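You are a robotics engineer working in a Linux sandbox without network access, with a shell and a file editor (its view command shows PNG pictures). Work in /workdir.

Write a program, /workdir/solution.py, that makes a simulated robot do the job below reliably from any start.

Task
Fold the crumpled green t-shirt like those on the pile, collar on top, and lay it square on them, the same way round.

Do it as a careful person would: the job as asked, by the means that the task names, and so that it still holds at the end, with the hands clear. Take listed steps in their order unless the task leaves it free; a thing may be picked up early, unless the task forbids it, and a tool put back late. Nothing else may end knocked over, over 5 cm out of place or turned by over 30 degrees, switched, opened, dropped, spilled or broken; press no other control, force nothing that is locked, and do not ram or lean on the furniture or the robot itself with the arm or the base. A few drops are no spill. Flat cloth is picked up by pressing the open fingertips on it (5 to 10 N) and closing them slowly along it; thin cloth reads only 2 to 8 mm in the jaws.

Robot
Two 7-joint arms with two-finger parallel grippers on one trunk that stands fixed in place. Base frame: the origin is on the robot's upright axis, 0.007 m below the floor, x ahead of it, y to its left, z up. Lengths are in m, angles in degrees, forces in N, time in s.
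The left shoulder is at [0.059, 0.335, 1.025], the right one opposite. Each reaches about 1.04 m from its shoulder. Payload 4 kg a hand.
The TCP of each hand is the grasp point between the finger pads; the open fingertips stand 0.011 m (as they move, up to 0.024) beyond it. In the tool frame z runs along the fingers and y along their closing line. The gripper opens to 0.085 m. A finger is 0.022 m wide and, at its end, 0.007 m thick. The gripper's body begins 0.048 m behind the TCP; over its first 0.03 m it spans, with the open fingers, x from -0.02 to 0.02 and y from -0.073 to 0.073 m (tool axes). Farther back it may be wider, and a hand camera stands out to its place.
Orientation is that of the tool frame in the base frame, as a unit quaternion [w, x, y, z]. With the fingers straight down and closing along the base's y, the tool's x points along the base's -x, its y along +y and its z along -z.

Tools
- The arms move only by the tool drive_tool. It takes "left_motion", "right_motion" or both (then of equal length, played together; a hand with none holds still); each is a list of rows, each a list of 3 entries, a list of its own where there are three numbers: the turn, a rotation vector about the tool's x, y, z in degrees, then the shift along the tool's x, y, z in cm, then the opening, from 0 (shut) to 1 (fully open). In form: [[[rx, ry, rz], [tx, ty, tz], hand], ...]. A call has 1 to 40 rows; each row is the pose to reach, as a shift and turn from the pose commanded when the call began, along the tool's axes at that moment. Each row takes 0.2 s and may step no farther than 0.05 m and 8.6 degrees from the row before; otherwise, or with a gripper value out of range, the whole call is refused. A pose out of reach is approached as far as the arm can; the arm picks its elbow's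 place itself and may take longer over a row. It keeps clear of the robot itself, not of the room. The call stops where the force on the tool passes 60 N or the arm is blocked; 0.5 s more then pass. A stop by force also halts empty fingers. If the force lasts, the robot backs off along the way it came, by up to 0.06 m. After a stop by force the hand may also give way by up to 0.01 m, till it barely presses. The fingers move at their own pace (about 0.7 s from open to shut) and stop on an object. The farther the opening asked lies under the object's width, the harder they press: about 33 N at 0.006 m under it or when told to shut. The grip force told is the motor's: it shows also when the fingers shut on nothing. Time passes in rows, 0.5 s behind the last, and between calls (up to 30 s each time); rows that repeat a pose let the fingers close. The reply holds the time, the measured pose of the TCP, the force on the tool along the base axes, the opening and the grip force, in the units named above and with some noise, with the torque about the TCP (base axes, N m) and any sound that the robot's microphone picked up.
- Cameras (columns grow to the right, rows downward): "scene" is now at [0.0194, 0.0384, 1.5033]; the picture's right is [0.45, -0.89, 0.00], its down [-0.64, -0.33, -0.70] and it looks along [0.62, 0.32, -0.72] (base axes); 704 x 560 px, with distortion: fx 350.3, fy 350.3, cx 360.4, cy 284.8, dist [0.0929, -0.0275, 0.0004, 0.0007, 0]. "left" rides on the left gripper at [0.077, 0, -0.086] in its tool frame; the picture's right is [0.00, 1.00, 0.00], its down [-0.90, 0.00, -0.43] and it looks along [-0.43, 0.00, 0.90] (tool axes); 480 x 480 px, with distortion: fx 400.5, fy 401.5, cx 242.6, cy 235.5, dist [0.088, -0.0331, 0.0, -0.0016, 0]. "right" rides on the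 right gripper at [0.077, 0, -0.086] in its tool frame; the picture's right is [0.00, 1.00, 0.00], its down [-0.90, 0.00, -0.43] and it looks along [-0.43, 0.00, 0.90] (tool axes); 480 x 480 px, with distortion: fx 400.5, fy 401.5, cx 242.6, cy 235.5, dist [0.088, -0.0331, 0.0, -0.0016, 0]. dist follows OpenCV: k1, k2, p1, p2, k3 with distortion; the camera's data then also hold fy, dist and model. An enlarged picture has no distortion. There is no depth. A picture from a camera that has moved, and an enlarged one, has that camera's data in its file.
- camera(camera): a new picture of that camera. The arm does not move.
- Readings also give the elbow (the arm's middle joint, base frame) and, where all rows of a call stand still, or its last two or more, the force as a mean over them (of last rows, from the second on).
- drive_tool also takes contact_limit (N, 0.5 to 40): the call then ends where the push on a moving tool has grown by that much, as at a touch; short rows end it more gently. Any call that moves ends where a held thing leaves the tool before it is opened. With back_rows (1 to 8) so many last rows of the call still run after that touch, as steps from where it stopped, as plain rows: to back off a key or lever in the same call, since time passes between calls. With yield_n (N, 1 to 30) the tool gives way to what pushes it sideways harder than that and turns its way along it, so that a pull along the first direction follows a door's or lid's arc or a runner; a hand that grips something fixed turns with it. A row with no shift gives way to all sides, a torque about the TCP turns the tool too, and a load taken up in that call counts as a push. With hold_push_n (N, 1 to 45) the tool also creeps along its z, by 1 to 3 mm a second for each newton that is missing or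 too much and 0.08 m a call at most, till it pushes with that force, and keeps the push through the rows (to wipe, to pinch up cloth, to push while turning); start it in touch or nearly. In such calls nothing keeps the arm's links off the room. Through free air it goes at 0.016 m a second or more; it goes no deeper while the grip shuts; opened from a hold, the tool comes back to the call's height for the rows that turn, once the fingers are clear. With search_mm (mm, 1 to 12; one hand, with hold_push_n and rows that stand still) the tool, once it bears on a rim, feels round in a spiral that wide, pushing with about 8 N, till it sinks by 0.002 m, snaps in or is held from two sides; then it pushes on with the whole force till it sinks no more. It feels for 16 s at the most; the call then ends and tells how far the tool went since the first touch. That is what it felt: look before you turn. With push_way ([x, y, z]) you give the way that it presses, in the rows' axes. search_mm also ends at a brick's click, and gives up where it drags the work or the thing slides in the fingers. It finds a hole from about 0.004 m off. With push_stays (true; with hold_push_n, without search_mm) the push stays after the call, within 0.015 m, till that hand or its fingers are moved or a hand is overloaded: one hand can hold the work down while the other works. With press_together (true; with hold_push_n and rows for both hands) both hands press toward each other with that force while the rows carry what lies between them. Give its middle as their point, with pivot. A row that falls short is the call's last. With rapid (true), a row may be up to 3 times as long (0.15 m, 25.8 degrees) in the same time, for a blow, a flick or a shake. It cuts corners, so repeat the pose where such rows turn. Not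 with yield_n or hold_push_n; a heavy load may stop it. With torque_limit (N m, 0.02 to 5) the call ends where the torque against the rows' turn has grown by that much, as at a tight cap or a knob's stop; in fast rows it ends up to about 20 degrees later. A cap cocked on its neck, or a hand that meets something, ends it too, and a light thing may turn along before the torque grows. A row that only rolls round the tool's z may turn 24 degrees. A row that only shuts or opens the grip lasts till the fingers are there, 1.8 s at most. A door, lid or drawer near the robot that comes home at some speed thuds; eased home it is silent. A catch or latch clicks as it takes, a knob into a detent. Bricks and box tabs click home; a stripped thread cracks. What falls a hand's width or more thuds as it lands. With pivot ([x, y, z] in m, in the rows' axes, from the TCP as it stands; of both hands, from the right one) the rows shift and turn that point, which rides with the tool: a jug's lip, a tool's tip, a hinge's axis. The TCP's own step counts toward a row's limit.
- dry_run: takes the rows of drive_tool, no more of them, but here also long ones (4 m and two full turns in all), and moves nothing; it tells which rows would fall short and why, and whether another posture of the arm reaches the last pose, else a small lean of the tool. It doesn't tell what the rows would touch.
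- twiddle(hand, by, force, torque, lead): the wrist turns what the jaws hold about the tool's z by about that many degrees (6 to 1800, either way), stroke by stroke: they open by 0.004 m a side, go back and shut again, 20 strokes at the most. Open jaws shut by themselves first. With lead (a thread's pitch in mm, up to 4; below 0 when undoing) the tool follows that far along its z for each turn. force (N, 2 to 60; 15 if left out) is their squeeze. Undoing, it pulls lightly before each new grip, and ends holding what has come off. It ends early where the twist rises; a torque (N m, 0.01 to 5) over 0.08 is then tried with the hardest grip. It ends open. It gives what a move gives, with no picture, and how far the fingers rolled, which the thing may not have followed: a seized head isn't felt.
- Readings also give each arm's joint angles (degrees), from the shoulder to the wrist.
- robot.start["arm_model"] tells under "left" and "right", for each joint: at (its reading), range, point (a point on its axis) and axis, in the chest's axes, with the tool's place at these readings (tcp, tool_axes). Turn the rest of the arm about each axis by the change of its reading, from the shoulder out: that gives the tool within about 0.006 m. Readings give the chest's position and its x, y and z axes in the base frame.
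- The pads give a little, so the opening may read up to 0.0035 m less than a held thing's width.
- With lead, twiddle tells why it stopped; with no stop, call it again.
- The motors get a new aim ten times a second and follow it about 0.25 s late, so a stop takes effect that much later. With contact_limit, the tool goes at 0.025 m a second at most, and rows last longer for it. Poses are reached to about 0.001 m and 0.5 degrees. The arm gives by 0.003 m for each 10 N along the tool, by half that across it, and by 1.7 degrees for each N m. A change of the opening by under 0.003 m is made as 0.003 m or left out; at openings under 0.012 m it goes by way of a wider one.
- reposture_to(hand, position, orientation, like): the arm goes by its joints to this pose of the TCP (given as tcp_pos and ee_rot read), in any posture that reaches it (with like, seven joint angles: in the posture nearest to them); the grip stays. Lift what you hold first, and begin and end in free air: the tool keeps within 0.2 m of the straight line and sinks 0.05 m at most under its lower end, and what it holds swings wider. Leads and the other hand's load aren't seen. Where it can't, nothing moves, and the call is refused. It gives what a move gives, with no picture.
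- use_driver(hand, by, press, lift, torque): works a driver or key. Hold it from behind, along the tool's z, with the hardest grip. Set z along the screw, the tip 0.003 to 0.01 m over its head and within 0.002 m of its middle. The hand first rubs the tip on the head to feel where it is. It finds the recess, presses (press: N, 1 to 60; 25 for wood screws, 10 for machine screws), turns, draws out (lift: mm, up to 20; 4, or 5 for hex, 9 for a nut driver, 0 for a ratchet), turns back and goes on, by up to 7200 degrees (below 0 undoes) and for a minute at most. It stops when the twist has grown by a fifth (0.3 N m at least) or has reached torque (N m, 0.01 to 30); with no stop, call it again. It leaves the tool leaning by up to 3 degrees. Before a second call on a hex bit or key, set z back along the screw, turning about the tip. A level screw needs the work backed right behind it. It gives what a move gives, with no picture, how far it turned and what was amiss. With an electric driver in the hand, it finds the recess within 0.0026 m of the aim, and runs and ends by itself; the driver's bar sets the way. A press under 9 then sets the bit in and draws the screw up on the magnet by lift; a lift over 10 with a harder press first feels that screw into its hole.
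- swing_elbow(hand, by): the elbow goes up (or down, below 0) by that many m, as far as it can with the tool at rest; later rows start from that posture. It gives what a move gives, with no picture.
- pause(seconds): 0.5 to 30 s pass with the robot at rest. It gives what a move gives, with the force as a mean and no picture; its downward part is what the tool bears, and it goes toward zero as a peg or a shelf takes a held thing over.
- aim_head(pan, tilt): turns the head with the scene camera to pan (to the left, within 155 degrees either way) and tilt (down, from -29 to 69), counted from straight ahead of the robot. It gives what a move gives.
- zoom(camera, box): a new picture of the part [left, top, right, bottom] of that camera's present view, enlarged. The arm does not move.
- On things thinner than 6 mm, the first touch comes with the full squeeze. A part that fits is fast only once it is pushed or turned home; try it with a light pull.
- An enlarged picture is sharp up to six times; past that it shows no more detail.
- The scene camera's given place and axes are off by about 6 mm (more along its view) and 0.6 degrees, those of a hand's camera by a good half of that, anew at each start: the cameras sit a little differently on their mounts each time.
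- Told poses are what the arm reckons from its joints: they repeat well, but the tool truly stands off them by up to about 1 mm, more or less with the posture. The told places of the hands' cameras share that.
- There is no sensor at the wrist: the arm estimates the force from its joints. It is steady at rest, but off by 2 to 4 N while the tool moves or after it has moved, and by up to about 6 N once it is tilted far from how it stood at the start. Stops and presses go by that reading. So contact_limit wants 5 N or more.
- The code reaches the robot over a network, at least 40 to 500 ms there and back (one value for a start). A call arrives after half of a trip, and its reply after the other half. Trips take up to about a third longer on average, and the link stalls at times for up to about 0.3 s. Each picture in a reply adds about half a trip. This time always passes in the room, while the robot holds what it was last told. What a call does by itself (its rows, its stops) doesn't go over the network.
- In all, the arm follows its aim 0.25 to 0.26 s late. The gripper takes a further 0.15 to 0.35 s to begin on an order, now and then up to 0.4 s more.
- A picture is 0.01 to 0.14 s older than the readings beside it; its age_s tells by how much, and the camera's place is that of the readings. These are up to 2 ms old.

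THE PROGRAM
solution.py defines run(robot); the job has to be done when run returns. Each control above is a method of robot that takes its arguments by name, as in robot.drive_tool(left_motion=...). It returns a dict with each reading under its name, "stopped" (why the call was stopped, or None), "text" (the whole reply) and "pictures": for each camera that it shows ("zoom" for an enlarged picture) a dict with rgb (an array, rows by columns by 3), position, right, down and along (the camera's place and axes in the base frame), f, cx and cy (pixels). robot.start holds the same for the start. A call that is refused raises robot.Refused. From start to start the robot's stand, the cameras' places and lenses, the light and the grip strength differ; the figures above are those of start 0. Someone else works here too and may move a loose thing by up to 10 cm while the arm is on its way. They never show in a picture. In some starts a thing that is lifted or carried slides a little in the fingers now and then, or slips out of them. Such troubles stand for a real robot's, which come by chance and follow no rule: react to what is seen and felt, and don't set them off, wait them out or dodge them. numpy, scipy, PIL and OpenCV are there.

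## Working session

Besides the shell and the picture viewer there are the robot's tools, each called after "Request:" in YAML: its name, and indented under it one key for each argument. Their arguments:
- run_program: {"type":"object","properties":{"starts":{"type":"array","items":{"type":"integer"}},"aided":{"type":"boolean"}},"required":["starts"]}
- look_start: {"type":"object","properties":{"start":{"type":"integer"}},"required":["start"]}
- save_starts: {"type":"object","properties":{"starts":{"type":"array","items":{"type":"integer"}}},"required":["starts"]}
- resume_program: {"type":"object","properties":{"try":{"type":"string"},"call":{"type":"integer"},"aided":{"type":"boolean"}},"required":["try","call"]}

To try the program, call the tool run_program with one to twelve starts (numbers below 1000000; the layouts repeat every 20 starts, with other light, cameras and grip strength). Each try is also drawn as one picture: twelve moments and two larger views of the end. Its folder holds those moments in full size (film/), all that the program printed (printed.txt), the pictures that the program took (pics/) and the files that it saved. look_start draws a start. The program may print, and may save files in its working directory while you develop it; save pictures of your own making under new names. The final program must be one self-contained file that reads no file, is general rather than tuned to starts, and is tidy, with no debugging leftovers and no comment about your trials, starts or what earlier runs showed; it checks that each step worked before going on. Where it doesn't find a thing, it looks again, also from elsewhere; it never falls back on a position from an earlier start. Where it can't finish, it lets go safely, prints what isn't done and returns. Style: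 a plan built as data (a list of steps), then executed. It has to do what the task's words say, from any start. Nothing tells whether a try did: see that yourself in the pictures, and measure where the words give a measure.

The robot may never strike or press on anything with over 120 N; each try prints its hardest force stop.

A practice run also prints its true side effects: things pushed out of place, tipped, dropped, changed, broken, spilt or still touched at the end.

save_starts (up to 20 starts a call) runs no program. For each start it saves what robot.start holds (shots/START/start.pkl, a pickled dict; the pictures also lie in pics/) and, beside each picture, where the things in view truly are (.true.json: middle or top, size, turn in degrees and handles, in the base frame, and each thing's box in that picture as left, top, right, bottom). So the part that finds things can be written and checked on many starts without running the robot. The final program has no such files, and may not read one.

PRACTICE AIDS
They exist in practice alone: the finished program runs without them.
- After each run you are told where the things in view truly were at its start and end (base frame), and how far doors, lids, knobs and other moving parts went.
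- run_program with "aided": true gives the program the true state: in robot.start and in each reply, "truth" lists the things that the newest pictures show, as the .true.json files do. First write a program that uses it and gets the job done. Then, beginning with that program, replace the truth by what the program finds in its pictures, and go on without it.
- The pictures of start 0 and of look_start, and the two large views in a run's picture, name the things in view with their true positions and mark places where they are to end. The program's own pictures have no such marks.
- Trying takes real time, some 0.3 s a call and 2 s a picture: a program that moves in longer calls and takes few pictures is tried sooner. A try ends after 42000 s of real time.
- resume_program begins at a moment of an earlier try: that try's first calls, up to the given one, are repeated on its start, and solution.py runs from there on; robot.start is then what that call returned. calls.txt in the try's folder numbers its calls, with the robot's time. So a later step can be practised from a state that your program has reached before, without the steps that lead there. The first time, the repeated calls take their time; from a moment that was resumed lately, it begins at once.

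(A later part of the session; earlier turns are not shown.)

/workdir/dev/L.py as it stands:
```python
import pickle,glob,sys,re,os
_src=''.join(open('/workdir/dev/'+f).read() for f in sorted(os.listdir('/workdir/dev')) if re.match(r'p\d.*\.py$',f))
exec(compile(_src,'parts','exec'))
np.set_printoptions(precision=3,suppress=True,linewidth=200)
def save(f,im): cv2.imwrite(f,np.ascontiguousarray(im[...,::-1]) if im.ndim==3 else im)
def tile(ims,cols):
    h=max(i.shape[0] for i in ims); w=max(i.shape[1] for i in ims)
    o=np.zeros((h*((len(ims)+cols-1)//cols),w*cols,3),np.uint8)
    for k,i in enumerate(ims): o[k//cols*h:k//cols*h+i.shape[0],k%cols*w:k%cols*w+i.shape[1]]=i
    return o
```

```bash
cd /workdir/dev; cat p4_cell.py dbg.py v1.py b.sh key.sh
```

```text
# ---------------------------------------------------------------- planning what two hands carry

FREE, CARRY, DRAPE, GENTLE = 0.5, 0.24, 0.17, 0.1
PINCH_GAP = 0.04
HANGING = 0.54  # held this high by any point, the shirt is clear of the table
STEEPEST = 51
SQUARELY, ROUGHLY, ANY_WAY = 24, 72, 90

# order: the hands on the first and the second spot.
Grip = namedtuple("Grip", "cost order poses")
# A way of laying cloth down, in a frame of its own. way: the two held points at each stage, with their heights
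# over the table. cover: where the cloth ends. tilt: how far the fingers lean toward the cloth at the end.
# later: roughly how awkward the next step is, for an array of frames. fits: whether it can be done, for one frame.
Lay = namedtuple("Lay", "way cover speed tilt later fits", defaults=(None, lambda frame: True))
Carry = namedtuple("Carry", "grip legs frame lay")


def drape_way(held, trail, length, drag, end=0.012):
    """Stages that lay hanging cloth down foot first; it comes to lie along `trail` from the two held points."""
    stages = ((length + drag + 0.01, length + 0.025), (drag + 0.03, end + 0.02), (0.0, end))
    return np.array([at(held + trail * back, height) for back, height in stages])


def skew(pairs):
    """By what angle pairs of points, the left hand's first, are turned from lying side by side before the robot."""
    return np.abs(wrap(bearing(pairs[..., 0, :] - pairs[..., 1, :]) - outward(pairs.mean(-2)) - 90))


def skew_cost(pairs):
    """How awkward it is for the arms that one hand stands behind the other."""
    angle = skew(pairs)
    return (0.002 * angle ** 2 + 0.7 * np.maximum(angle - 55, 0)) * 0.35 / norm(pairs[..., 0, :] - pairs[..., 1, :])


def swing_to(grip, pair):
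    """By how much the hands turn together from a grip to a pair of points."""
    first, second = (grip.poses[hand].tip for hand in grip.order)
    return wrap(bearing(pair[..., 0, :] - pair[..., 1, :]) - bearing(first - second))


class Planner:
    """Chooses grips, and places to lay cloth down, on a table at height z with one area to keep off."""

    def __init__(self, table, z, keep_off):
        self.table, self.z, self.keep_off = table, z, keep_off

    def room(self, xy):
        return np.minimum(self.table.depth(xy), -self.keep_off.depth(xy))

    def lane(self, hand):
        """Start and end of a free stretch along which a hand can trail the shirt, so that both hands reach its foot."""
        ends, other = Grid(self.table, 0.02).points().reshape(-1, 1, 1, 2), OTHER[hand]
        back, lengths = -SIDE[hand] * toward(np.arange(30.0, 151, 5))[:, None], np.array([0.58, 0.53, 0.48])
        starts, feet = ends + lengths[:, None] * back, ends + 0.45 * back
        cost = (500 * (lengths[0] - lengths) + lean_needed(hand, ends, self.z) + lean_needed(other, feet, self.z)
                + 0.4 * lean_needed(hand, starts, self.z + HANGING + 0.08, most=90)
                + 0.2 * lean_needed(hand, feet, self.z, most=STEEPEST)
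                + 3000 * (np.maximum(0.1 - self.room(ends), 0) + np.maximum(0.15 - self.room(feet), 0))
                + 600 * (np.maximum(0.48 - norm(ends - ARM_AXIS[hand]), 0) + np.maximum(0.44 - norm(feet - ARM_AXIS[other]), 0)
                         + np.maximum(0.33 - norm(feet - park_pose(other).tip[:2]), 0)))
        best = np.unravel_index(np.argmin(cost), cost.shape)
        return starts[best], ends[best[0], 0, 0]

    def pinch_poses(self, hand, spot, line, play, gap):
        """Poses that put both fingertips on a spot and shut them across `line`, give or take `play` degrees.

        There is one list, easiest first, for each way round that the hand can stand."""
        arm, tip = float(azimuth(hand, spot)), at(spot, self.z)
        leans = np.arange(-27.0, STEEPEST + 1, 3.0)
        if play == ANY_WAY:
            ways = [[(roll, 0.0) for roll in (0.0, -35.0, 35.0, -70.0, 70.0)]]
        else:
            ways = [[(wrap(line - arm + back) + askew, askew) for askew in range(-play, play + 1, 12)]
                    for back in (0, 180)]
        lists = []
        for rolls in ways:
            found = []
            for roll, askew in rolls:
                heading = arm + roll
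                fine = leans[(strain(hand, tip, leans[:, None] * toward(heading)) == 0) & (abs(roll) < WRIST_ROLL)]
                found += [(abs(lean) + 0.1 * abs(roll) + 1.3 * abs(askew), Pose(tip, heading, lean * toward(heading), gap))
                          for lean in fine[(fine - min(fine, key=abs, default=0.0)) % 9 == 0]]
            lists.append(sorted(found, key=lambda option: option[0])[:12])
        return [found for found in lists if found]

    def grips(self, spots, play, gap=PINCH_GAP, orders=(HANDS, HANDS[::-1])):
        """The different ways in which the two hands can pinch two spots with the arms apart, easiest first."""
        line, grips = float(bearing(spots[1] - spots[0])), []
        for order in orders:
            for options in product(*(self.pinch_poses(hand, spot, line, play, gap) for hand, spot in zip(order, spots))):
                a, b = (np.array([body_balls(hand, pose) for _, pose in own]) for hand, own in zip(order, options))
                space = (norm(a[:, None, :, None] - b[:, None]) - BODY_RADII[:, None] - BODY_RADII).min((2, 3))
                costs = np.add.outer(*([cost for cost, _ in own] for own in options)) + 600 * np.maximum(0.04 - space, 0)
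                i, j = np.unravel_index(np.argmin(costs + OUT_OF_REACH * (space < 0.015)), costs.shape)
                if space[i, j] >= 0.015:
                    grips.append(Grip(costs[i, j], order, dict(zip(order, (options[0][i][1], options[1][j][1])))))
        return sorted(grips, key=lambda grip: grip.cost)

    def grip_costs(self, pairs, play):
        """Roughly how awkward pairs of spots are to pinch, the first of each by the left hand."""
        line, cost = bearing(pairs[..., 0, :] - pairs[..., 1, :]), skew_cost(pairs)
        for k, hand in enumerate(HANDS):
            spot = pairs[..., k, :] + 0.02 * unit(pairs[..., k, :] - ARM_AXIS[hand])
            off = np.abs(wrap(line - azimuth(hand, spot), 180.0)) * (play != ANY_WAY)
            cost = cost + np.min([lean_needed(hand, spot, self.z, np.maximum(off - askew, 0), STEEPEST) + 1.3 * askew
                                  for askew in range(0, play, 18)], 0)
        return cost

    def lay_costs(self, order, lay, frames):
        """How awkward a lay is in each of many frames."""
        room = self.room(frames.each(lay.cover)).min(-1)
        cost = 400 * np.maximum(0.05 - room, 0) + 8000 * np.maximum(0.015 - room, 0) + lay.later(frames)
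        ways = np.stack([frames.each(lay.way[:, order.index(hand)]) for hand in HANDS], -2)
        for k, hand in enumerate(HANDS):
            cost = cost + 300 * np.maximum(0.42 - norm(ways[..., k, :] - ARM_AXIS[hand]).min(-1), 0)
            for stage, height in enumerate(lay.way[:, k, 2]):
                weight, most = (0.7, STEEPEST) if height < 0.08 else (0.25, 96)
                cost = cost + weight * lean_needed(hand, ways[..., stage, k, :], self.z + height, most=most)
        return cost + skew_cost(ways[..., [0, -1], :, :]).sum(-1)

    def leg(self, order, tips, headings, leans, speed):
        """A leg to two points with the arms apart; None if they can't get there."""
        poses = kept_apart({hand: Pose(*parts, 0.0) for hand, *parts in zip(order, tips, headings, leans)})
        if clearance(poses) > 0.013 and all(self.can_take(hand, pose) for hand, pose in poses.items()):
            return {**poses, "speed": speed}
        return None

    def lay_legs(self, order, headings, lay, frame):
        way = at(frame.world(lay.way[..., :2]), self.z + lay.way[..., 2])
        tilt, legs = lay.tilt * unit((way[-2] - way[-1]).mean(0)[:2]), []
        for stage in reversed(range(len(way))):
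            legs.insert(0, self.leg(order, way[stage], headings, [tilt * (stage >= len(way) - 2)] * 2, lay.speed))
            if legs[0] is None:
                return None
        return legs

    def legs(self, grip, rise, lay, frame):
        """From a grip up by `rise`, over with the hands turning as one, and along the lay; None if the arms can't."""
        start, headings, leans, _ = (np.array(part) for part in zip(*(grip.poses[hand] for hand in grip.order)))
        goal = at(frame.world(lay.way[0, :, :2]), self.z + lay.way[0, :, 2])
        swing = swing_to(grip, goal)
        laying = self.lay_legs(grip.order, headings + swing, lay, frame)
        if laying is None:
            return None
        while norm(rise[:2]) > 0.01 and any(lean_needed(hand, tip, tip[2]) > 70
                                            for hand, tip in zip(grip.order, start + rise)):
            rise = rise * [0.6, 0.6, 1.0]
        marks = [(start + 0.15 * rise, 0.0, GENTLE), (start + rise, 0.0, CARRY)]
        for share, speed in ((0.25, CARRY), (0.5, CARRY), (0.7, CARRY), (0.88, DRAPE)):
            middle = (1 - share) * (start.mean(0) + rise) + share * goal.mean(0)
            span = (1 - share) * norm(start[0] - start[1]) + share * norm(goal[0, :2] - goal[1, :2])
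            half = at(span / 2 * toward(bearing(start[0] - start[1]) + share * swing), 0.0)
            marks.append(([middle + half, middle - half], share, speed))
        lifting = [self.leg(grip.order, tips, headings + share * swing, (1 - share) * turned(leans, share * swing), speed)
                   for tips, share, speed in marks]
        settling = [{**laying[0], "speed": 0.06}, {**laying[0], "rows": 2}]
        return lifting + settling + laying[1:] if all(lifting) else None

    def can_take(self, hand, pose):
        return (strain(hand, pose.tip, pose.lean) < 0.002 and abs(pose.heading - azimuth(hand, pose.tip)) < WRIST_ROLL + 5
                and (body_balls(hand, pose)[:, 2] - BODY_RADII)[2:].min() > self.z + 0.004)

    def carry(self, grips, rise, lays):
        """The grip, the place and the legs that do one of the lays with most ease; None if none can be done."""
        places = Grid(self.table, 0.025).points().reshape(-1, 2)
        farther = np.maximum(*(norm(places - axis) for axis in ARM_AXIS.values()))
        places, trials = places[(self.room(places) > 0.02) & (farther < 1.2)], []
        for order, lay in product(sorted({grip.order for grip in grips}), lays):
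            turns = np.arange(-80.0, 105.0, 8.0) + 90.0 * SIDE[order[0]] - bearing(np.subtract(*lay.way[0]))
            origins = places[:, None] - turned(lay.way[-1, :, :2].mean(0), turns)
            costs = self.lay_costs(order, lay, Rect(origins, turns, None))
            ends = origins[:, :, None, None] + turned(lay.way[[0, -1], :, :2], turns[:, None, None])
            for grip in (grip for grip in grips if grip.order == order):
                swing = swing_to(grip, ends)
                rolls = [np.abs(grip.poses[hand].heading + swing - azimuth(hand, ends[..., k, :]))
                         for k, hand in enumerate(order)]
                turning = 0.06 * np.abs(swing) + 3 * np.maximum(np.maximum(*rolls) - WRIST_ROLL + 15, 0)
                trials.append((grip, lay, origins, turns, costs + grip.cost + turning.max(-1)))
        for _ in range(60 if trials else 0):
            grip, lay, origins, turns, costs = min(trials, key=lambda trial: trial[-1].min())
            i, j = np.unravel_index(np.argmin(costs), costs.shape)
            frame = Rect(origins[i, j], turns[j], None)
            legs = self.room(frame.world(lay.cover)).min() > 0 and self.legs(grip, rise, lay, frame)
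            if legs and lay.fits(frame):
                LOG("plan", _, "cost %.0f" % costs[i, j], "skew", -80 + 8 * j, grip.order, "tilt", lay.tilt, "grip %.0f" % grip.cost)  # dbg
                return Carry(grip, legs, frame, lay)
            if _ < 2: LOG("rejected cost %.0f" % costs[i, j], -80 + 8 * j, "room %.3f" % self.room(frame.world(lay.cover)).min(), bool(legs))  # dbg
            costs[norm(places - places[i]) < 0.07, j] += OUT_OF_REACH
            costs[:, max(j - 1, 0):j + 2] += 4
        return None



# ---- development logging
import time as _time, json as _json, pickle as _pickle, traceback as _tb
np.set_printoptions(precision=3, suppress=True, linewidth=220, **({'legacy': '1.25'} if np.__version__ >= '2' else {}))
_logf = open("log.txt", "w")
def LOG(*a):
    print(*a, file=_logf, flush=True)
_call = Arms.call
_N = [0]; TRUTH = {}
def _logged(self, control, **k):
    t = _time.time(); c = self.state["clock"]
    r = _call(self, control, **k); _N[0] += 1
    hs = [h for h in HANDS if h + "_motion" in k or k.get("hand") == h]
    n = len(k[hs[0] + "_motion"]) if control == "drive_tool" else 0
    opt = {a: b for a, b in k.items() if not a.endswith("_motion")} if control == "drive_tool" else ""
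    LOG("#%d t=%.0f %s rows %d real %.0f sim %.1f %s %s" % (_N[0], self.state["clock"], control, n, _time.time() - t, self.state["clock"] - c, opt or "", (r.get("stopped") or "")[:70]))
    for h in hs:
        m = self.measured(h, 0)
        LOG("     ", h[0], m.tip, "hd %.0f ln %.0f" % (m.heading, norm(m.lean)), "w %.4f" % r[h + "_width"], "F", r[h + "_wrist_force"], "g", r[h + "_gripper_force"], "j", [round(j) for j in r[h + "_joint angles"]])
    for line in r.get("text", "").split("\n"):
        if line and not line.startswith(("clock", "left", "right", "chest", "head", "stopped", "pictures", "taken")) and "of its own" not in line: LOG("      >", line[:200])
    piles = [(x["centre"], x["yaw"] + 90) for x in r.get("truth") or [] if x["name"].startswith("folded")]
    if piles: TRUTH["pile"] = piles
    for x in r.get("truth") or []:
        if x["name"] == "green t-shirt" and control in ("zoom", "camera"):
            TRUTH["shirt"] = x; LOG("      truth", x["own_corners"], x["neck"], x["lies_open"], x["top_z"], {a: b for a, b in x.items() if a not in ("own_corners", "neck", "lies_open", "top_z", "name", "box", "centre", "corners")} or "")
    return r
Arms.call = _logged
def SAVE(name, im):
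    cv2.imwrite("d%03d_%s.jpg" % (_N[0], name), np.ascontiguousarray(im[..., ::-1]), [cv2.IMWRITE_JPEG_QUALITY, 92])
def DUMP(name, obj):
    _pickle.dump(obj, open("k%03d_%s.pkl" % (_N[0], name), "wb"))

_move = Arms.move
def _moved(self, *legs, **k):
    r = _move(self, *legs, **k)
    e = {h[0]: np.round(1000 * (self.measured(h, 0).tip - self.pose[h].tip)) for h in HANDS}
    if max(norm(v) for v in e.values()) > 3: LOG("      err mm", e)
    return r
Arms.move = _moved
import os as _os, re as _re
START = int((_re.findall(r"start(\d+)", _os.getcwd()) or [0])[-1])


def SHOW(name, s, frame=None, spots=(), text=""):
    g = Grid(Rect((s.outline.min(0) + s.outline.max(0)) / 2, s.grid.rect.angle, np.array([.28, .3])), 0.001); im = s.view.from_above(g, s.z + 0.004)
    if frame is not None:
        for p in resample(frame.world(PATTERN), 0.012): cv2.circle(im, tuple(int(v) for v in g.pixels(p)), 1, (255, 255, 255), -1)
    for p in spots: cv2.circle(im, tuple(int(v) for v in g.pixels(p)), 4, (255, 0, 0), -1)
    cv2.putText(im, text, (5, im.shape[0] - 10), 0, 1, (255, 255, 0), 2)
    SAVE(name, im)
def AIR(b):
    SAVE("air", View(b.zoom(np.array([b.arms.pose[h].tip + d * UP for h in HANDS for d in (0.06, b.z - 0.03 - b.arms.pose[h].tip[2])]), 40)).rgb)
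def OWN(frame):
    return "own " + str(frame.local(np.array(TRUTH["shirt"]["own_corners"] + [TRUTH["shirt"]["neck"]])).round(3).tolist()) if "shirt" in TRUTH else ""
def FINAL(job, view, grid, image):
    b = job.bench; im = image.copy()
    for p in resample(b.pile.corners(), 0.01): cv2.circle(im, tuple(int(v) for v in grid.pixels(p)), 1, (255, 255, 255), -1)
    SAVE("final", im); DUMP("final", (view.picture, tuple(b.pile), b.pile_top, dict(TRUTH)))
    SAVE("side", View(b.zoom(at(b.pile._replace(half=b.pile.half + .04).corners(), b.pile_top))).rgb)
    LOG("final", OWN(b.pile), TRUTH["shirt"]["top_z"] - b.pile_top if "shirt" in TRUTH else "")
def LASTFOLD(c, cost):
    grip, legs, pile, lay = c; sw = swing_to(grip, pile.world(lay.way[0, :, :2]))
    LOG("last fold cost %.0f grip %.0f swing %.0f tilt %d side %d" % (cost, grip.cost, sw, lay.tilt, np.sign(lay.way[-1, 0, 1])), grip.order, "askew", [round(wrap(legs[-1][h].heading - pile.angle)) for h in grip.order], "leans", *[np.round([turned(leg[h].lean, -a) for h in grip.order]).ravel() for leg, a in ((grip.poses, pile.angle - sw), (legs[-3], pile.angle), (legs[-1], pile.angle))])
def CAP(job):
    if job.bench.arms.state["clock"] > LAST_RESTART + 40: raise GiveUp("dev time cap")
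_run = run
def run(robot):
    try:
        _run(robot)
    except Exception as e:
        LOG(_tb.format_exc()); print("CRASH", repr(e)[:100])

LAST_RESTART = 300.0
STARTS = [1, 2, 5, 10, 13, 14, 19, 15, 0, 3, 12, 7]
_k = STARTS.index(START) if START in STARTS else START % 12
TUNE = dict(tops=[(0, 0.006, 0.008), (0.006, 0, 0.012)][_k % 4 == 3], hem=-0.04, comp=0.02, lane=[0.04, -0.02][_k % 3 == 2], way=[-40, 40][_k % 2], shift=60)
TUNE["raise"] = [0.02, 0.0, 0.03][_k // 2 % 3]
LOG(TUNE)
cd /workdir/dev; cat p[0-9]*.py dbg.py "$@" > ../solution.py
# key.sh RUN START...
R=$1; shift
for s in "$@"; do echo "=== $s"; grep -E "^(\{'|STEP|SETBACK|match|hold |flat|half: slope XXX|push|inspect|final|plan )" /workdir/runs/${R}_start$s/log.txt | sed -E 's/ own .*//; s/Lettering.*//; s/ fold \[.*\] hem/ hem/; s/([0-9]\.[0-9]{3})[0-9]+/\1/g; s/STEP (\w+ \w+ \w+).* ([0-9]+)\.[0-9]+/STEP \1 \2/' | cut -c1-150 | tr '\n' '|'; echo; done
```

```bash
cd /workdir/dev; cat p2_vision.py p2b_shirt.py
```

```text
# ---------------------------------------------------------------- pictures

CLOTH = 0.004  # how thick the flat shirt lies


class View:
    """A picture with its camera; `fix` is a small turn and shift that corrects the told mount."""

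    def __init__(self, picture, fix=np.zeros(6)):
        self.picture = picture
        self.rgb = np.asarray(picture["rgb"])
        axes = np.array([picture["right"], picture["down"], picture["along"]], float)
        self.axes = Rotation.from_rotvec(fix[:3]).apply(axes)
        self.eye = np.asarray(picture["position"], float) + fix[3:]
        self.focal = np.array([picture["f"], picture.get("fy", picture["f"])], float)
        self.middle = np.array([picture["cx"], picture["cy"]], float)
        self.dist = picture.get("dist")

    def pixels(self, points):
        seen = (np.asarray(points, float) - self.eye) @ self.axes.T
        depth = np.maximum(seen[..., 2], 1e-3)
        x, y = seen[..., 0] / depth, seen[..., 1] / depth
        if self.dist is not None:
            k1, k2, p1, p2, k3 = self.dist
            r = np.minimum(x * x + y * y, 3.0)
            gain = 1 + r * (k1 + r * (k2 + r * k3))
            a, b = np.clip(x, -2, 2), np.clip(y, -2, 2)
            x = x * gain + 2 * p1 * a * b + p2 * (r + 2 * a * a)
            y = y * gain + 2 * p2 * a * b + p1 * (r + 2 * b * b)
        return np.stack([x, y], -1) * self.focal + self.middle

    def from_above(self, grid, z):
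        """The picture as a map of the level plane at height z."""
        uv = np.clip(self.pixels(at(grid.points(), z)), -9, 9999).astype(np.float32)
        return cv2.remap(self.rgb, uv[..., 0], uv[..., 1], cv2.INTER_LINEAR)

    def relevel(self, xy, z_from, z_to):
        """Where points mapped at one height lie if they really are at another."""
        share = (self.eye[2] - np.asarray(z_to)) / (self.eye[2] - np.asarray(z_from))
        return self.eye[:2] + (xy - self.eye[:2]) * np.asarray(share)[..., None]


class Grid:
    """Square cells over a rectangle, with its x upward and its y to the left."""

    def __init__(self, rect, cell):
        self.rect, self.cell = rect, cell
        self.shape = tuple(int(n) for n in 2 * rect.half / cell)

    def world(self, pixels):
        return self.rect.world(self.rect.half - np.asarray(pixels, float)[..., ::-1] * self.cell)

    def pixels(self, xy):
        return ((self.rect.half - self.rect.local(xy)) / self.cell)[..., ::-1]

    def points(self):
        return self.world(np.stack(np.indices(self.shape)[::-1], -1))

    def filled(self, *loops):
        mask = np.zeros(self.shape, np.uint8)
        for loop in loops:
            cv2.fillPoly(mask, [np.int32(np.round(self.pixels(loop) * 8))], 1, shift=3)
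        return mask > 0

    def read(self, image, xy):
        uv = self.pixels(xy)
        return ndimage.map_coordinates(image, [uv[..., 1], uv[..., 0]], order=1, mode="nearest")

    def outline(self, mask, step=0.004):
        """The anticlockwise outline of the largest patch."""
        loops, _ = cv2.findContours(np.uint8(mask), cv2.RETR_EXTERNAL, cv2.CHAIN_APPROX_NONE)
        loop = self.world(max(loops, key=cv2.contourArea)[:, 0])
        loop = ndimage.gaussian_filter1d(loop, 1.2, axis=0, mode="wrap")
        loop = resample(loop if signed_area(loop) > 0 else loop[::-1], step)
        return loop + normals(loop) * self.cell / 2


def disc(radius):
    return cv2.getStructuringElement(cv2.MORPH_ELLIPSE, (2 * int(radius) + 1,) * 2)


def morph(mask, operation, radius):
    return cv2.morphologyEx(np.uint8(mask), operation, disc(radius)) > 0


def patches(mask, least):
    """The connected parts of a mask with at least that many cells, largest first."""
    count, labels, stats, _ = cv2.connectedComponentsWithStats(np.uint8(mask), connectivity=4)
    order = sorted(range(1, count), key=lambda k: -stats[k, cv2.CC_STAT_AREA])
    return [labels == k for k in order if stats[k, cv2.CC_STAT_AREA] >= least]


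def green_mask(rgb):
    r, g, b = np.moveaxis(cv2.GaussianBlur(np.float32(rgb), (0, 0), 0.8), -1, 0)
    mask = (g > 1.1 * r + 1) & (g > 1.03 * b)
    return morph(morph(mask, cv2.MORPH_OPEN, 1), cv2.MORPH_CLOSE, 2)


Lettering = namedtuple("Lettering", "frame area")


def find_lettering(grid, image, cloth):
    """The pale print on green cloth: its area, and a frame with its lines along y and its spread as size."""
    r, g, b = np.moveaxis(np.float32(image) / np.median(image[cloth], 0), -1, 0)
    inner = ndimage.binary_fill_holes(morph(cloth, cv2.MORPH_CLOSE, 0.01 / grid.cell))
    pale = (r > 1.5) & (r > 1.3 * g) & (b > 0.98 * g) & morph(inner, cv2.MORPH_ERODE, 0.004 / grid.cell)
    groups = patches(morph(pale, cv2.MORPH_DILATE, 0.012 / grid.cell), 1)
    spots = grid.points()[max((pale & group for group in groups), key=np.sum, default=pale)]
    if len(spots) < 20:
        return Lettering(None, 0.0)
    spread, axes = np.linalg.eigh(np.cov(spots.T))
    frame = Rect(spots.mean(0), float(bearing(axes[:, 0])), np.sqrt(np.abs(spread)))
    return Lettering(frame, len(spots) * grid.cell ** 2)


def shows_whole(lettering):
    return lettering.area > 17e-4 and bool(np.all(lettering.frame.half > [0.011, 0.026]))


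def find_table(view, z, inside):
    """The rectangle of wood around a point: the one that gathers most of the wood's yellowness."""
    grid = Grid(Rect(inside, 0.0, np.array([1.0, 1.0])), 0.008)
    image = view.from_above(grid, z)
    _, g, b = np.moveaxis(cv2.GaussianBlur(np.float32(image), (0, 0), 0.8), -1, 0) + 8
    yellow, seen = np.log(g / b), image.any(-1)
    cloth = ndimage.binary_fill_holes(green_mask(image))
    near = (norm(grid.points() - inside) < 0.22) & ~cloth
    wood, room = np.median(yellow[near]), np.percentile(yellow[seen], 35)
    score = np.clip((yellow - room) / (wood - room) - 0.5, -0.3, 0.3)
    score = np.float32(np.where(cloth, 0.2, np.where(seen, score, -0.1)))
    size = score.shape[0]

    def best_box(angle):
        turn = cv2.getRotationMatrix2D((size / 2, size / 2), -angle, 1.0)
        total = cv2.integral(cv2.warpAffine(score, turn, (size, size), borderValue=-0.1))
        mid = size // 2
        top, bottom, left, right = mid - 20, mid + 20, mid - 20, mid + 20
        for _ in range(3):
            across = total[bottom] - total[top]
            left, right = np.argmin(across[:mid]), mid + np.argmax(across[mid:])
            along = total[:, right] - total[:, left]
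            top, bottom = np.argmin(along[:mid]), mid + np.argmax(along[mid:])
        high, low = (size / 2 + 0.5 - np.array([[top, left], [bottom, right]])) * grid.cell
        box = Rect(inside + turned((high + low) / 2, angle), angle, (high - low) / 2)
        return along[bottom] - along[top], box

    table = max((best_box(a) for a in np.arange(-25.0, 65.0)), key=lambda found: found[0])[1]
    rim = np.sign(table.local(view.eye)) * (np.abs(table.local(view.eye)) > table.half) * 0.008
    return Rect(table.world(-rim), table.angle, table.half - np.abs(rim))


# The shut fingers as two blocks: half their width and thickness, and how far behind the tip they begin.
FINGER_BLOCKS = ((0.011, 0.0075, 0.001), (0.0065, 0.0135, 0.007))


def find_fingertip(view, tip, turn):
    """The pixel of the shut fingers' end, which is grey against wood or cloth; None if hidden."""
    colour = cv2.GaussianBlur(np.float32(view.rgb), (0, 0), 1.0)
    chroma, light = np.ptp(colour, axis=-1), colour.mean(-1)
    grey = (chroma < 0.42 * np.percentile(chroma, 70)) & ~green_mask(view.rgb) & (light < 1.3 * np.percentile(light, 70))
    scale = view.focal[0] / ((tip - view.eye) @ view.axes[2])
    half, play = int(0.04 * scale), int(0.04 * scale)
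    expected = view.pixels(tip)

    def fingers(length):
        shape = np.zeros((2 * half + 1,) * 2, np.uint8)
        for wide, thick, begin in FINGER_BLOCKS:
            box = [[x, y, -back] for x in (-wide, wide) for y in (-thick, thick) for back in (begin, length)]
            hull = cv2.convexHull(np.int32(8 * (view.pixels(tip + turn.apply(box)) - expected + half)))
            cv2.fillConvexPoly(shape, hull, 1, shift=3)
        return shape > 0

    inside = fingers(0.022)
    around = morph(fingers(0.012), cv2.MORPH_DILATE, 0.005 * scale) & ~fingers(0.06)
    pattern = np.float32(inside / inside.sum() - around / around.sum())
    window = cv2.getRectSubPix(np.float32(grey), (2 * (half + play) + 1,) * 2, tuple(expected))
    _, match, _, place = cv2.minMaxLoc(cv2.matchTemplate(window, pattern, cv2.TM_CCORR))
    return expected + np.array(place) - play if match > 0.6 else None


def camera_fix(sightings):
    """The mount correction that puts fingertips at the pixels where they were seen; None if none is likely."""
    spread = np.array([0.01, 0.01, 0.01, 0.006, 0.006, 0.006])

    def misfit(x):
        errors = [(View(picture, x * spread).pixels(tip) - pixel) / picture["f"] / 0.0012
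                  for picture, tip, pixel in sightings]
        return np.concatenate(errors + [x])

    fit = optimize.least_squares(misfit, np.zeros(6))
    return fit.x * spread if sightings and norm(fit.fun) < 5 else None


def fit_stack(view, loop, z_foot, z_top):
    """The rectangle of a stack of shirts, with x toward the collars, from its silhouette as mapped at z_top."""
    facing = np.sum(normals(loop, 4) * unit(view.eye[:2] - loop), -1) > 0
    edge = np.where(facing[:, None], view.relevel(loop, z_top, z_foot + 0.011), view.relevel(loop, z_top, z_top - 0.016))
    first = bounding_rect(edge)
    x = optimize.least_squares(lambda x: Rect(x[:2], 100 * x[2], x[3:]).depth(edge),
                               np.r_[first.centre, first.angle / 100, first.half], loss="cauchy", f_scale=0.002).x
    core = Rect(x[:2], 100 * x[2], x[3:])
    low, high = np.percentile(core.local(edge), [0.5, 99.5], axis=0)
    turns = [Rect(core.world((low + high) / 2), wrap(core.angle + 90 * k), (high - low)[::(-1) ** k] / 2)
             for k in range(4)]

    def notch(rect):
        along, across = rect.local(edge).T
        return rect.half[0] - np.mean(along[(along > 0) & (np.abs(across) < 0.025)])

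    return max((rect for rect in turns if rect.half[0] >= rect.half[1]), key=notch)


def track_stack(view, loop, z_foot, z_top, stack):
    """Where a stack of known size has got to, and by how much its silhouette misses that."""
    def misfit(x):
        edges = view.relevel(loop[:, None], z_top, np.linspace(z_foot + 0.008, x[3], 12))
        return Rect(x[:2], 100 * x[2], stack.half - 0.004).depth(edges).max(1)

    middle = view.relevel(loop.mean(0), z_top, (z_foot + z_top) / 2)
    fit = min((optimize.least_squares(misfit, np.r_[middle, (stack.angle + turn) / 100, z_top - 0.015],
                                      loss="cauchy", f_scale=0.005) for turn in (0, 20, -20)), key=lambda fit: fit.cost)
    return Rect(fit.x[:2], 100 * fit.x[2], stack.half), float(np.median(np.abs(fit.fun)))


class Sight(namedtuple("Sight", "view grid image mask outline z")):
    """The shirt as seen on the table, whose top is at height z."""

    def lettering(self):
        return find_lettering(self.grid, self.image, self.mask)

    def gaps(self, xy):
        """How far points lie from the outline."""
        return cKDTree(self.outline).query(xy)[0]

    def covers(self, xy):
        return self.grid.read(np.float32(self.grid.filled(self.outline)), xy) > 0.5

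    def inward(self, point, depth):
        """A spot that far inside the cloth from a point of its outline."""
        cloth = self.grid.points()[self.mask]
        return point + depth * unit(cloth[norm(cloth - point) < 0.05].mean(0) - point)

    def bulges(self):
        """How far each point of the outline stands out from those around it."""
        chord = (np.roll(self.outline, 8, 0) + np.roll(self.outline, -8, 0)) / 2
        return np.sum((self.outline - chord) * normals(self.outline, 8), -1)

    def plumb_outline(self, radius):
        """The outline as it would be from straight above, for edges that are rounded with that radius."""
        facing, ray = normals(self.outline, 4), at(self.outline, self.z) - self.view.eye
        slant = np.sum(ray[:, :2] * facing, -1) / -ray[:, 2]
        return self.outline - facing * (radius * (slant + np.hypot(1, slant) - 1) - CLOTH * slant)[:, None]


# ---------------------------------------------------------------- the shirt's shape

# The flat shirt in its own frame: x toward the collar, 0 at the two points of the neck.
NECK, SLEEVE, CUFF, ARMPIT, HEM = np.array([[0.0, 0.054], [-0.123, 0.248], [-0.204, 0.189],
                                            [-0.197, 0.153], [-0.43, 0.157]])
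MIRROR = np.array([1.0, -1.0])
HALF_PATTERN = np.array([[-0.021, 0.01], [-0.014, 0.034], NECK, [-0.022, 0.086], SLEEVE, CUFF, ARMPIT, HEM])
PATTERN = np.vstack([HALF_PATTERN, HALF_PATTERN[::-1] * MIRROR])
CHEST, MIDDLE = np.array([[-0.118, 0.0], [-0.22, 0.0]])

Match = namedtuple("Match", "frame score")


class Pattern:
    """An outline that can be looked for in what is seen, also where only a part of it lies open."""

    def __init__(self, polygon, corners):
        self.loop = resample(polygon, 0.004)
        self.normals = normals(self.loop, 3)
        self.grid = Grid(Rect(np.array([-0.2, 0.0]), 0.0, np.array([0.4, 0.4])), 0.004)
        self.nearest = cKDTree(self.loop).query(self.grid.points())[1]
        self.flanks = (cKDTree(self.loop).query(corners)[1][:, None, None]
                       + np.array([[-1], [1]]) * np.array([3, 5, 7])) % len(self.loop)

    def compare(self, points, facing, slack):
        """For points in the pattern's frame: how far outside they lie, its normal, and their agreement."""
        cell = np.clip(np.int32(self.grid.pixels(points) + 0.5), 0, self.grid.shape[0] - 1)
        index = self.nearest[cell[..., 1], cell[..., 0]]
        away, normal = points - self.loop[index], self.normals[index]
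        agree = np.exp(-0.5 * (norm(away) / slack) ** 2 + 8 * (np.sum(facing * normal, -1) - 1))
        return np.sum(away * normal, -1), normal, agree

    def settle(self, points, facing, centres, angles, weights=1.0):
        """Moves trial frames till the edges that agree with the pattern lie on it."""
        for slack in (0.016, 0.012, 0.009, 0.007):
            own = turned(points - centres[:, None], -angles[:, None])
            outside, normal, agree = self.compare(own, turned(facing, -angles[:, None]), slack)
            agree = agree * weights + 1e-9
            pivot = np.sum(own * agree[..., None], 1) / agree.sum(1)[:, None]
            lever = np.sum(turned(own - pivot[:, None], 90.0) * normal, -1) / 0.1
            slopes = np.concatenate([normal, lever[..., None]], -1)
            weighted = np.swapaxes(slopes * agree[..., None], 1, 2)
            step = np.linalg.solve(weighted @ slopes + 0.3 * np.eye(3), weighted @ outside[..., None])[..., 0]
            turn = np.degrees(step[:, 2] / 0.1)
            centres = centres + turned(pivot + step[:, :2] - turned(pivot, turn), angles)
            angles = angles + turn
        return centres, angles

    def find(self, outline, expected=None):
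        """The frame in which most of the outline, and of its corners, is the pattern's; the score is in m."""
        points, facing = outline[::2], normals(outline, 3)[::2]
        own, own_facing = self.loop[::2], self.normals[::2]
        differences = bearing(facing)[:, None] - bearing(own_facing)
        low, cell, size = points.mean(0) - 0.48, 0.012, 80
        centres, angles = [], np.arange(0.0, 360.0, 4.0)
        for angle in angles:
            i, j = np.nonzero(np.abs(wrap(differences - angle)) < 14)
            cells = np.clip(np.int32((points[i] - turned(own[j], angle) - low) / cell + 0.5), 0, size - 1)
            votes = np.bincount(cells @ [size, 1], minlength=size * size).reshape(size, size)
            votes = cv2.GaussianBlur(np.float32(votes), (3, 3), 0.7)
            peaks = votes * (votes >= cv2.dilate(votes, np.ones((5, 5))))
            centres += [low + cell * np.array(divmod(k, size)) for k in np.argpartition(-peaks.ravel(), 3)[:3]]
        centres, angles = self.settle(points, facing, np.array(centres), np.repeat(angles, 3))
        outside, _, agree = self.compare(turned(points - centres[:, None], -angles[:, None]),
                                         turned(facing, -angles[:, None]), 0.007)
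        flanks = centres[:, None, None, None] + turned(self.loop[self.flanks], angles[:, None, None, None])
        gaps, index = cKDTree(outline).query(flanks)
        alike = np.sum(normals(outline, 3)[index] * turned(self.normals[self.flanks], angles[:, None, None, None]), -1)
        corners = np.exp(-0.5 * (gaps / 0.009) ** 2 + 6 * (alike - 1)).mean(-1).min(-1).sum(-1)
        scores = 0.008 * (agree.sum(1) - np.clip((outside - 0.012) / 0.05, 0, 1).sum(1)) + 0.1 * corners
        if expected is not None:
            astray = norm(centres + turned(MIDDLE, angles) - expected.world(MIDDLE))
            scores = scores + 0.2 * (astray < 0.08) * (np.abs(wrap(angles - expected.angle)) < 20)
        best = np.argmax(scores)
        return Match(Rect(centres[best], wrap(angles[best]), None), scores[best])

    def near(self, outline, frame, spot, reach=0.08):
        """The frame that fits the outline best around one spot of the pattern."""
        weights = np.exp(-0.5 * (norm(frame.local(outline) - spot) / reach) ** 2)
        centres, angles = self.settle(outline, normals(outline, 3), frame.centre[None], np.array([frame.angle]), weights)
        return Rect(centres[0], angles[0], None)


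def both_sides(*points):
    return np.array([point * flip for point in points for flip in (1.0, MIRROR)])


SHIRT = Pattern(PATTERN, both_sides(NECK, SLEEVE, CUFF, ARMPIT, HEM))
```

```bash
cd /workdir/dev; cat t14.py; cat fake.py; cat ft.sh; cat mont.py; ls ../runs/013_start10 | head -80
```

```text
from L import *
ims=[]
for f in sorted(glob.glob('/workdir/runs/013*/k*_final.pkl')):
    pic,pile,top,tr=pickle.load(open(f,'rb')); pile=Rect(*pile); v=View(pic); g=Grid(pile._replace(half=pile.half+.045),.0007)
    im=v.from_above(g,top+.015); G=im[...,1].astype(float); G=G/np.median(G[green_mask(im)])
    o=np.uint8(np.clip((G-.4)*255,0,255))[...,None].repeat(3,-1).copy()
    t=sorted(tr['pile'],key=lambda x:-x[0][2])[0]; T=Rect(np.array(t[0][:2]),t[1],np.array([.1145,.0945]))
    for p in resample(T.corners(),.01): cv2.circle(o,tuple(int(x) for x in g.pixels(p)),1,(255,255,0),-1)
    for p in tr['shirt']['corners']+[tr['shirt']['neck']]: cv2.circle(o,tuple(int(x) for x in g.pixels(np.array(p))),3,(255,0,0),-1)
    n=f.split('start')[1].split('/')[0]; cv2.putText(o,n,(5,25),0,.8,(255,0,0),2); ims.append(o); print(n,pile.local(v.eye),round(v.eye[2]-top,2),end='; ')
save('/tmp/a.jpg',tile(ims,4))
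"""A kinematic stand-in for catching plain code errors offline: the cloth is painted where it was meant to go."""
import numpy as np, pickle, glob, cv2, json, os, sys, time
from scipy.spatial.transform import Rotation as R
class Fake:
    class Refused(Exception): pass
    def __init__(s, n):
        s.start = pickle.load(open(f'/workdir/shots/{n}/start.pkl', 'rb')); s.st = {k: v for k, v in s.start.items() if k != 'pictures'}; s.st['text'] = ''
        s.truth = json.load(open(f'/workdir/shots/{n}/pics/000_scene.true.json'))['things']; s.z = s.truth[0]['neck'][2] - .003
        s.paint = None
    def rep(s, **k): return {**s.st, **k}
    def reposture_to(s, hand, position, orientation, like=None):
        s.st[hand + '_tcp_pos'] = position; s.st[hand + '_ee_rot'] = orientation; return s.rep()
    def camera(s, camera): return s.rep(pictures=s.start['pictures'])
    def pause(s, seconds): return s.rep()
    def zoom(s, camera, box): return s.rep(pictures={'zoom': s.paint or s.start['pictures']['scene']})
    def drive_tool(s, rapid=False, contact_limit=None, hold_push_n=None, push_way=None, **k):
        json.dumps(k); stop = None
        for h in ('left', 'right'):
            if h + '_motion' not in k: continue
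            w, x, y, z = s.st[h + '_ee_rot']; R0 = R.from_quat([x, y, z, w]); p0 = np.array(s.st[h + '_tcp_pos']); pr, Rr = p0, R0
            assert 1 <= len(k[h + '_motion']) <= 40
            for r, t, g in k[h + '_motion']:
                p = p0 + R0.apply(t) / 100; Q = R0 * R.from_rotvec(r, degrees=True); f = 3 if rapid else 1
                if np.linalg.norm(p - pr) > .05 * f or np.degrees((Rr.inv() * Q).magnitude()) > 8.6 * f or not 0 <= g <= 1: raise s.Refused('row')
                pr, Rr = p, Q
                if contact_limit and p[2] < s.z + .08: stop = 'touch'; break
            x, y, z, w = Q.as_quat(); s.st[h + '_ee_rot'] = [w, x, y, z]; s.st[h + '_tcp_pos'] = p.tolist(); s.st[h + '_width'] = max(g * .085, .008); n = len(k[h + '_motion'])
        s.st['clock'] += .2 * n + .7
        return s.rep(stopped=stop)
def play(n):
    F = int(os.environ.get("FLIP", 0))
    os.makedirs(f'/tmp/fake{F}_start{n}', exist_ok=True); os.chdir(f'/tmp/fake{F}_start{n}'); os.system('rm -f *')
    g = {}; exec(compile(open('/workdir/solution.py').read(), '/workdir/solution.py', 'exec'), g)
    f = Fake(int(n)); B = g['Bench']; g['DUMP'] = lambda *a: None; g['MOST_SETBACKS'] = 0
    if 'TUNE' in g: g['TUNE']['way'] = 0
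    def survey(b):
        for h in g['HANDS']: b.arms.straighten(h)
        b.z = f.z; b.pile_top = f.z + .041
        b.wide = f.start['pictures']['scene']; f.b = b
        heap = np.array(f.truth[0]['centre'][:2]); k = np.array(f.truth[0]['corners']); a = float(g['bearing'](k[0] - k[2])) - 65.8
        T = f.T = g['Rect'](heap, a, None); pc = T.world([-.018, -.373])
        b.table = g['Rect'](T.world([0.0975, 0.024]), a, np.array([.3125, .631])); b.pile = g['Rect'](pc, a + 1.5, np.array([.111, .092]))
        paint(heap + .1 * g['toward'](np.arange(0., 360, 72)))
    def paint(poly, frame=None):
        pic = dict(f.start['pictures']['scene']); k = 3
        pic.update(f=pic['f'] * k, fy=pic['fy'] * k, cx=pic['cx'] * k, cy=pic['cy'] * k); im = np.zeros((560 * k, 704 * k, 3), np.uint8) + np.uint8([180, 130, 80]); v = g['View'](pic)
        fill = lambda p, c, z: cv2.fillPoly(im, [np.int32(8 * v.pixels(g['at'](p, z)))], c, cv2.LINE_AA, shift=3)
        fill(poly, (50, 100, 70), f.z + .004)
        if frame is not None: fill(frame.world(g['Rect'](g['CHEST'], 0., np.array([.022, .052])).corners()), (200, 200, 200), f.z + .01)
        pic['rgb'] = im; f.paint = pic
    trail, carry, plan = B.trail, B.carry, g['Planner'].carry
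    def trail2(b, h, start, end, **k):
        trail(b, h, start, end, **k); paint(end + g['turned'](np.array([[0, 0], [.36, -.07], [.47, 0], [.36, .07]]), g['bearing'](start - end)))
    def plan2(*a):
        t = time.time(); r = plan(*a); g['LOG']('plan time %.2f' % (time.time() - t)); return r
    def carry2(b, s, p, *a):
        carry(b, s, p, *a); fr = p.frame; L = p.legs
        g['LOG']('   at %.0f' % g['wrap'](fr.angle - f.T.angle), 'L', *[f.T.local(L[i]['left'].tip) for i in (0, 7, -1)], 'R', *[f.T.local(L[i]['right'].tip) for i in (0, 7, -1)])
        if p.lay.cover is None: return
        if len(p.lay.cover) == 4 and p.lay.cover[0, 1] == .25:
            ends = [L[-1][h].tip[:2] for h in g['HANDS']][::1 if F % 2 else -1]; tr = g['unit'](L[-3]['left'].tip[:2] - L[-1]['left'].tip[:2])
            for flip in (1, g['MIRROR']):
                P = np.vstack([g['PATTERN'][-5:], g['PATTERN'][:8]]) * flip
                Q = g['turned'](P - (P[0] + P[-1]) / 2, g['bearing'](ends[0] - ends[1]) - g['bearing'](P[0] - P[-1]))
                if Q.mean(0) @ tr > 0:
                    f.n = getattr(f, 'n', 0) + 1; right_way = F < 2 or f.n > 1
                    o = np.mean(ends, 0) - .02 * tr; an = g['bearing'](ends[0] - ends[1]) - g['bearing'](P[0] - P[-1])
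                    away = tr @ g['turned'](L[-1]['left'].tip[:2] - L[-1]['right'].tip[:2], -90.) > 0
                    paint(Q + o, g['Rect'](o - g['turned']((P[0] + P[-1]) / 2, an), an, None) if away == right_way else None)
        elif p.lay.speed == .12:
            H = np.array([[-.02, .01], [0, .054], [-.02, .086], [-.02, .157], [-.066, .157], [-.123, .248], [-.204, .189], [-.197, .153], [-.222, .153]])
            paint(fr.world(np.vstack([H, H[::-1] * [1, -1]])), fr)
        else: paint(fr.world(g['PATTERN']), fr)
    def find_pile(b, near, load=0): b.pile = b.pile._replace(centre=near); g['LOG']('pile at', f.T.local(near))
    B.survey, B.trail, B.carry, B.find_pile, g['Planner'].carry = survey, trail2, carry2, find_pile, plan2
    g['PLAN'][6] = g['PLAN'][6]._replace(action=lambda j: j.bench.look_down(g['at'](j.bench.pile.centre, f.z + .07)))
    g['run'](f); print(n, 'clock %.0f' % f.st['clock'])
if __name__ == '__main__':
    for n in sys.argv[1:]: play(n)
export OMP_NUM_THREADS=1
FS=${FS:-"1 3"}
for F in $FS; do FLIP=$F python fake.py "$@" > /tmp/ft$F.txt & done; wait
for F in $FS; do grep -v "^The shirt lies\|clock" /tmp/ft$F.txt | cut -c1-60 | tr '\n' ' '; echo; for n in "$@"; do echo -n "$n: "; cat /tmp/fake${F}_start$n/log.txt | awk '$1=="hold"{printf "<%s ",$2}$1=="SETBACK"{printf "SB "}$1=="at"{printf "@%s | ",$2}$1=="plan"&&$2=="time"{printf "t%.0f ",$3;next}$1=="plan"{printf "#%s c%s sk%d g%s T%d ",$2,$4,$6,$NF,$(NF-2)}$1=="last"{l=sprintf("LF c%s g%s sw%s T%s s%s",$4,$6,$8,$10,$12)}$1=="STEP"&&$2=="have"&&$3=="it"{printf "%s %s ",l,p}$1=="pile"{p=$NF}$1=="push"{printf "push %.0f %s short %.3f ",$2,$3,$NF}' | cut -c1-300; echo; done | grep .; done
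import sys,re
from PIL import Image, ImageDraw
out,cols,h=sys.argv[1],int(sys.argv[2]),int(sys.argv[3])
ims=[]
for f in sys.argv[4:]:
    i=Image.open(f).convert('RGB'); i=i.resize((int(i.width*h/i.height),h),Image.LANCZOS)
    s=re.findall(r'start(\d+)',f)
    ImageDraw.Draw(i).text((3,3),(s[-1]+' ' if s else '')+f.split('/')[-1][:-4],fill=(255,255,0)); ims.append(i)
if cols>100:
    rows=[[]]
    for i in ims:
        if rows[-1] and sum(j.width for j in rows[-1])+i.width>cols: rows.append([])
        rows[-1].append(i)
else: rows=[ims[i:i+cols] for i in range(0,len(ims),cols)]
W=max(sum(i.width for i in r) for r in rows)
o=Image.new('RGB',(W,h*len(rows)))
for k,r in enumerate(rows):
    x=0
    for i in r: o.paste(i,(x,k*h)); x+=i.width
o.save(out); print(o.size)
calls.txt
d021_heap.jpg
d027_rope.jpg
d034_rope.jpg
d039_air.jpg
d043_open.jpg
d048_air.jpg
d052_flat.jpg
d058_air.jpg
d062_half.jpg
d063_half.jpg
d070_crease.jpg
d070_half.jpg
d075_air.jpg
d082_final.jpg
d083_side.jpg
film
film.png
k017_bench.pkl
k019_look.pkl
k021_look.pkl
k027_look.pkl
k034_look.pkl
k043_look.pkl
k052_look.pkl
k062_look.pkl
k070_look.pkl
k082_final.pkl
log.txt
pics
printed.txt
solution.py
```

```bash
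cd /workdir/dev; python t14.py; echo; python mont.py /tmp/b.jpg 1600 300 ../runs/013_start*/d*_side.jpg; cat L.py; cat e8.py
```

```text
1 [-0.002 -0.003] 0.44; 10 [-0.001 -0.001] 0.45; 13 [-0.002 -0.003] 0.44; 14 [-0.001 -0.   ] 0.45; 19 [0.    0.002] 0.45; 2 [-0.004 -0.001] 0.44; 5 [ 0.001 -0.001] 0.45; 7 [-0.035  0.067] 0.44; 
(1500, 600)
import pickle,glob,sys,re,os
_src=''.join(open('/workdir/dev/'+f).read() for f in sorted(os.listdir('/workdir/dev')) if re.match(r'p\d.*\.py$',f))
exec(compile(_src,'parts','exec'))
np.set_printoptions(precision=3,suppress=True,linewidth=200)
def save(f,im): cv2.imwrite(f,np.ascontiguousarray(im[...,::-1]) if im.ndim==3 else im)
def tile(ims,cols):
    h=max(i.shape[0] for i in ims); w=max(i.shape[1] for i in ims)
    o=np.zeros((h*((len(ims)+cols-1)//cols),w*cols,3),np.uint8)
    for k,i in enumerate(ims): o[k//cols*h:k//cols*h+i.shape[0],k%cols*w:k%cols*w+i.shape[1]]=i
    return o

TUNE = dict(leans=range(20, 57, 6), skin=0.0, touch=0.011, both=0.02, ahead=0.04)
def _run(robot):
    job = Job(robot); job.survey(); b = job.bench
    s = b.look(b.table.corners()); T = job.home
    spot = s.inward(s.outline[np.argmin(T.local(s.outline) @ [0.5, 1])], 0.02)
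    b.pinch({"left": easy_pose("left", spot, b.z)}, s.outline.mean(0))
    b.arms.move({"left": shifted(b.arms.pose["left"], 0.1 * UP)}, {"left": upright_pose("left", T.world([0.03, 0.72]), b.z + 0.1, 0.0)}, {"left": upright_pose("left", T.world([0.03, 0.78]), b.z + 0.05, 0.0)})
    b.let_go("left"); b.park()
    for k, (ahead, leans, both) in enumerate([(0.04, range(20, 57, 6), 0.02), (0.025, range(32, 57, 6), 0.05), (0.04, range(20, 57, 6), -0.2)]):
        TUNE.update(ahead=ahead, leans=leans, both=both)
        b.slide_pile(T.world([-0.03, 0.2]))
        job.return_pile()
```

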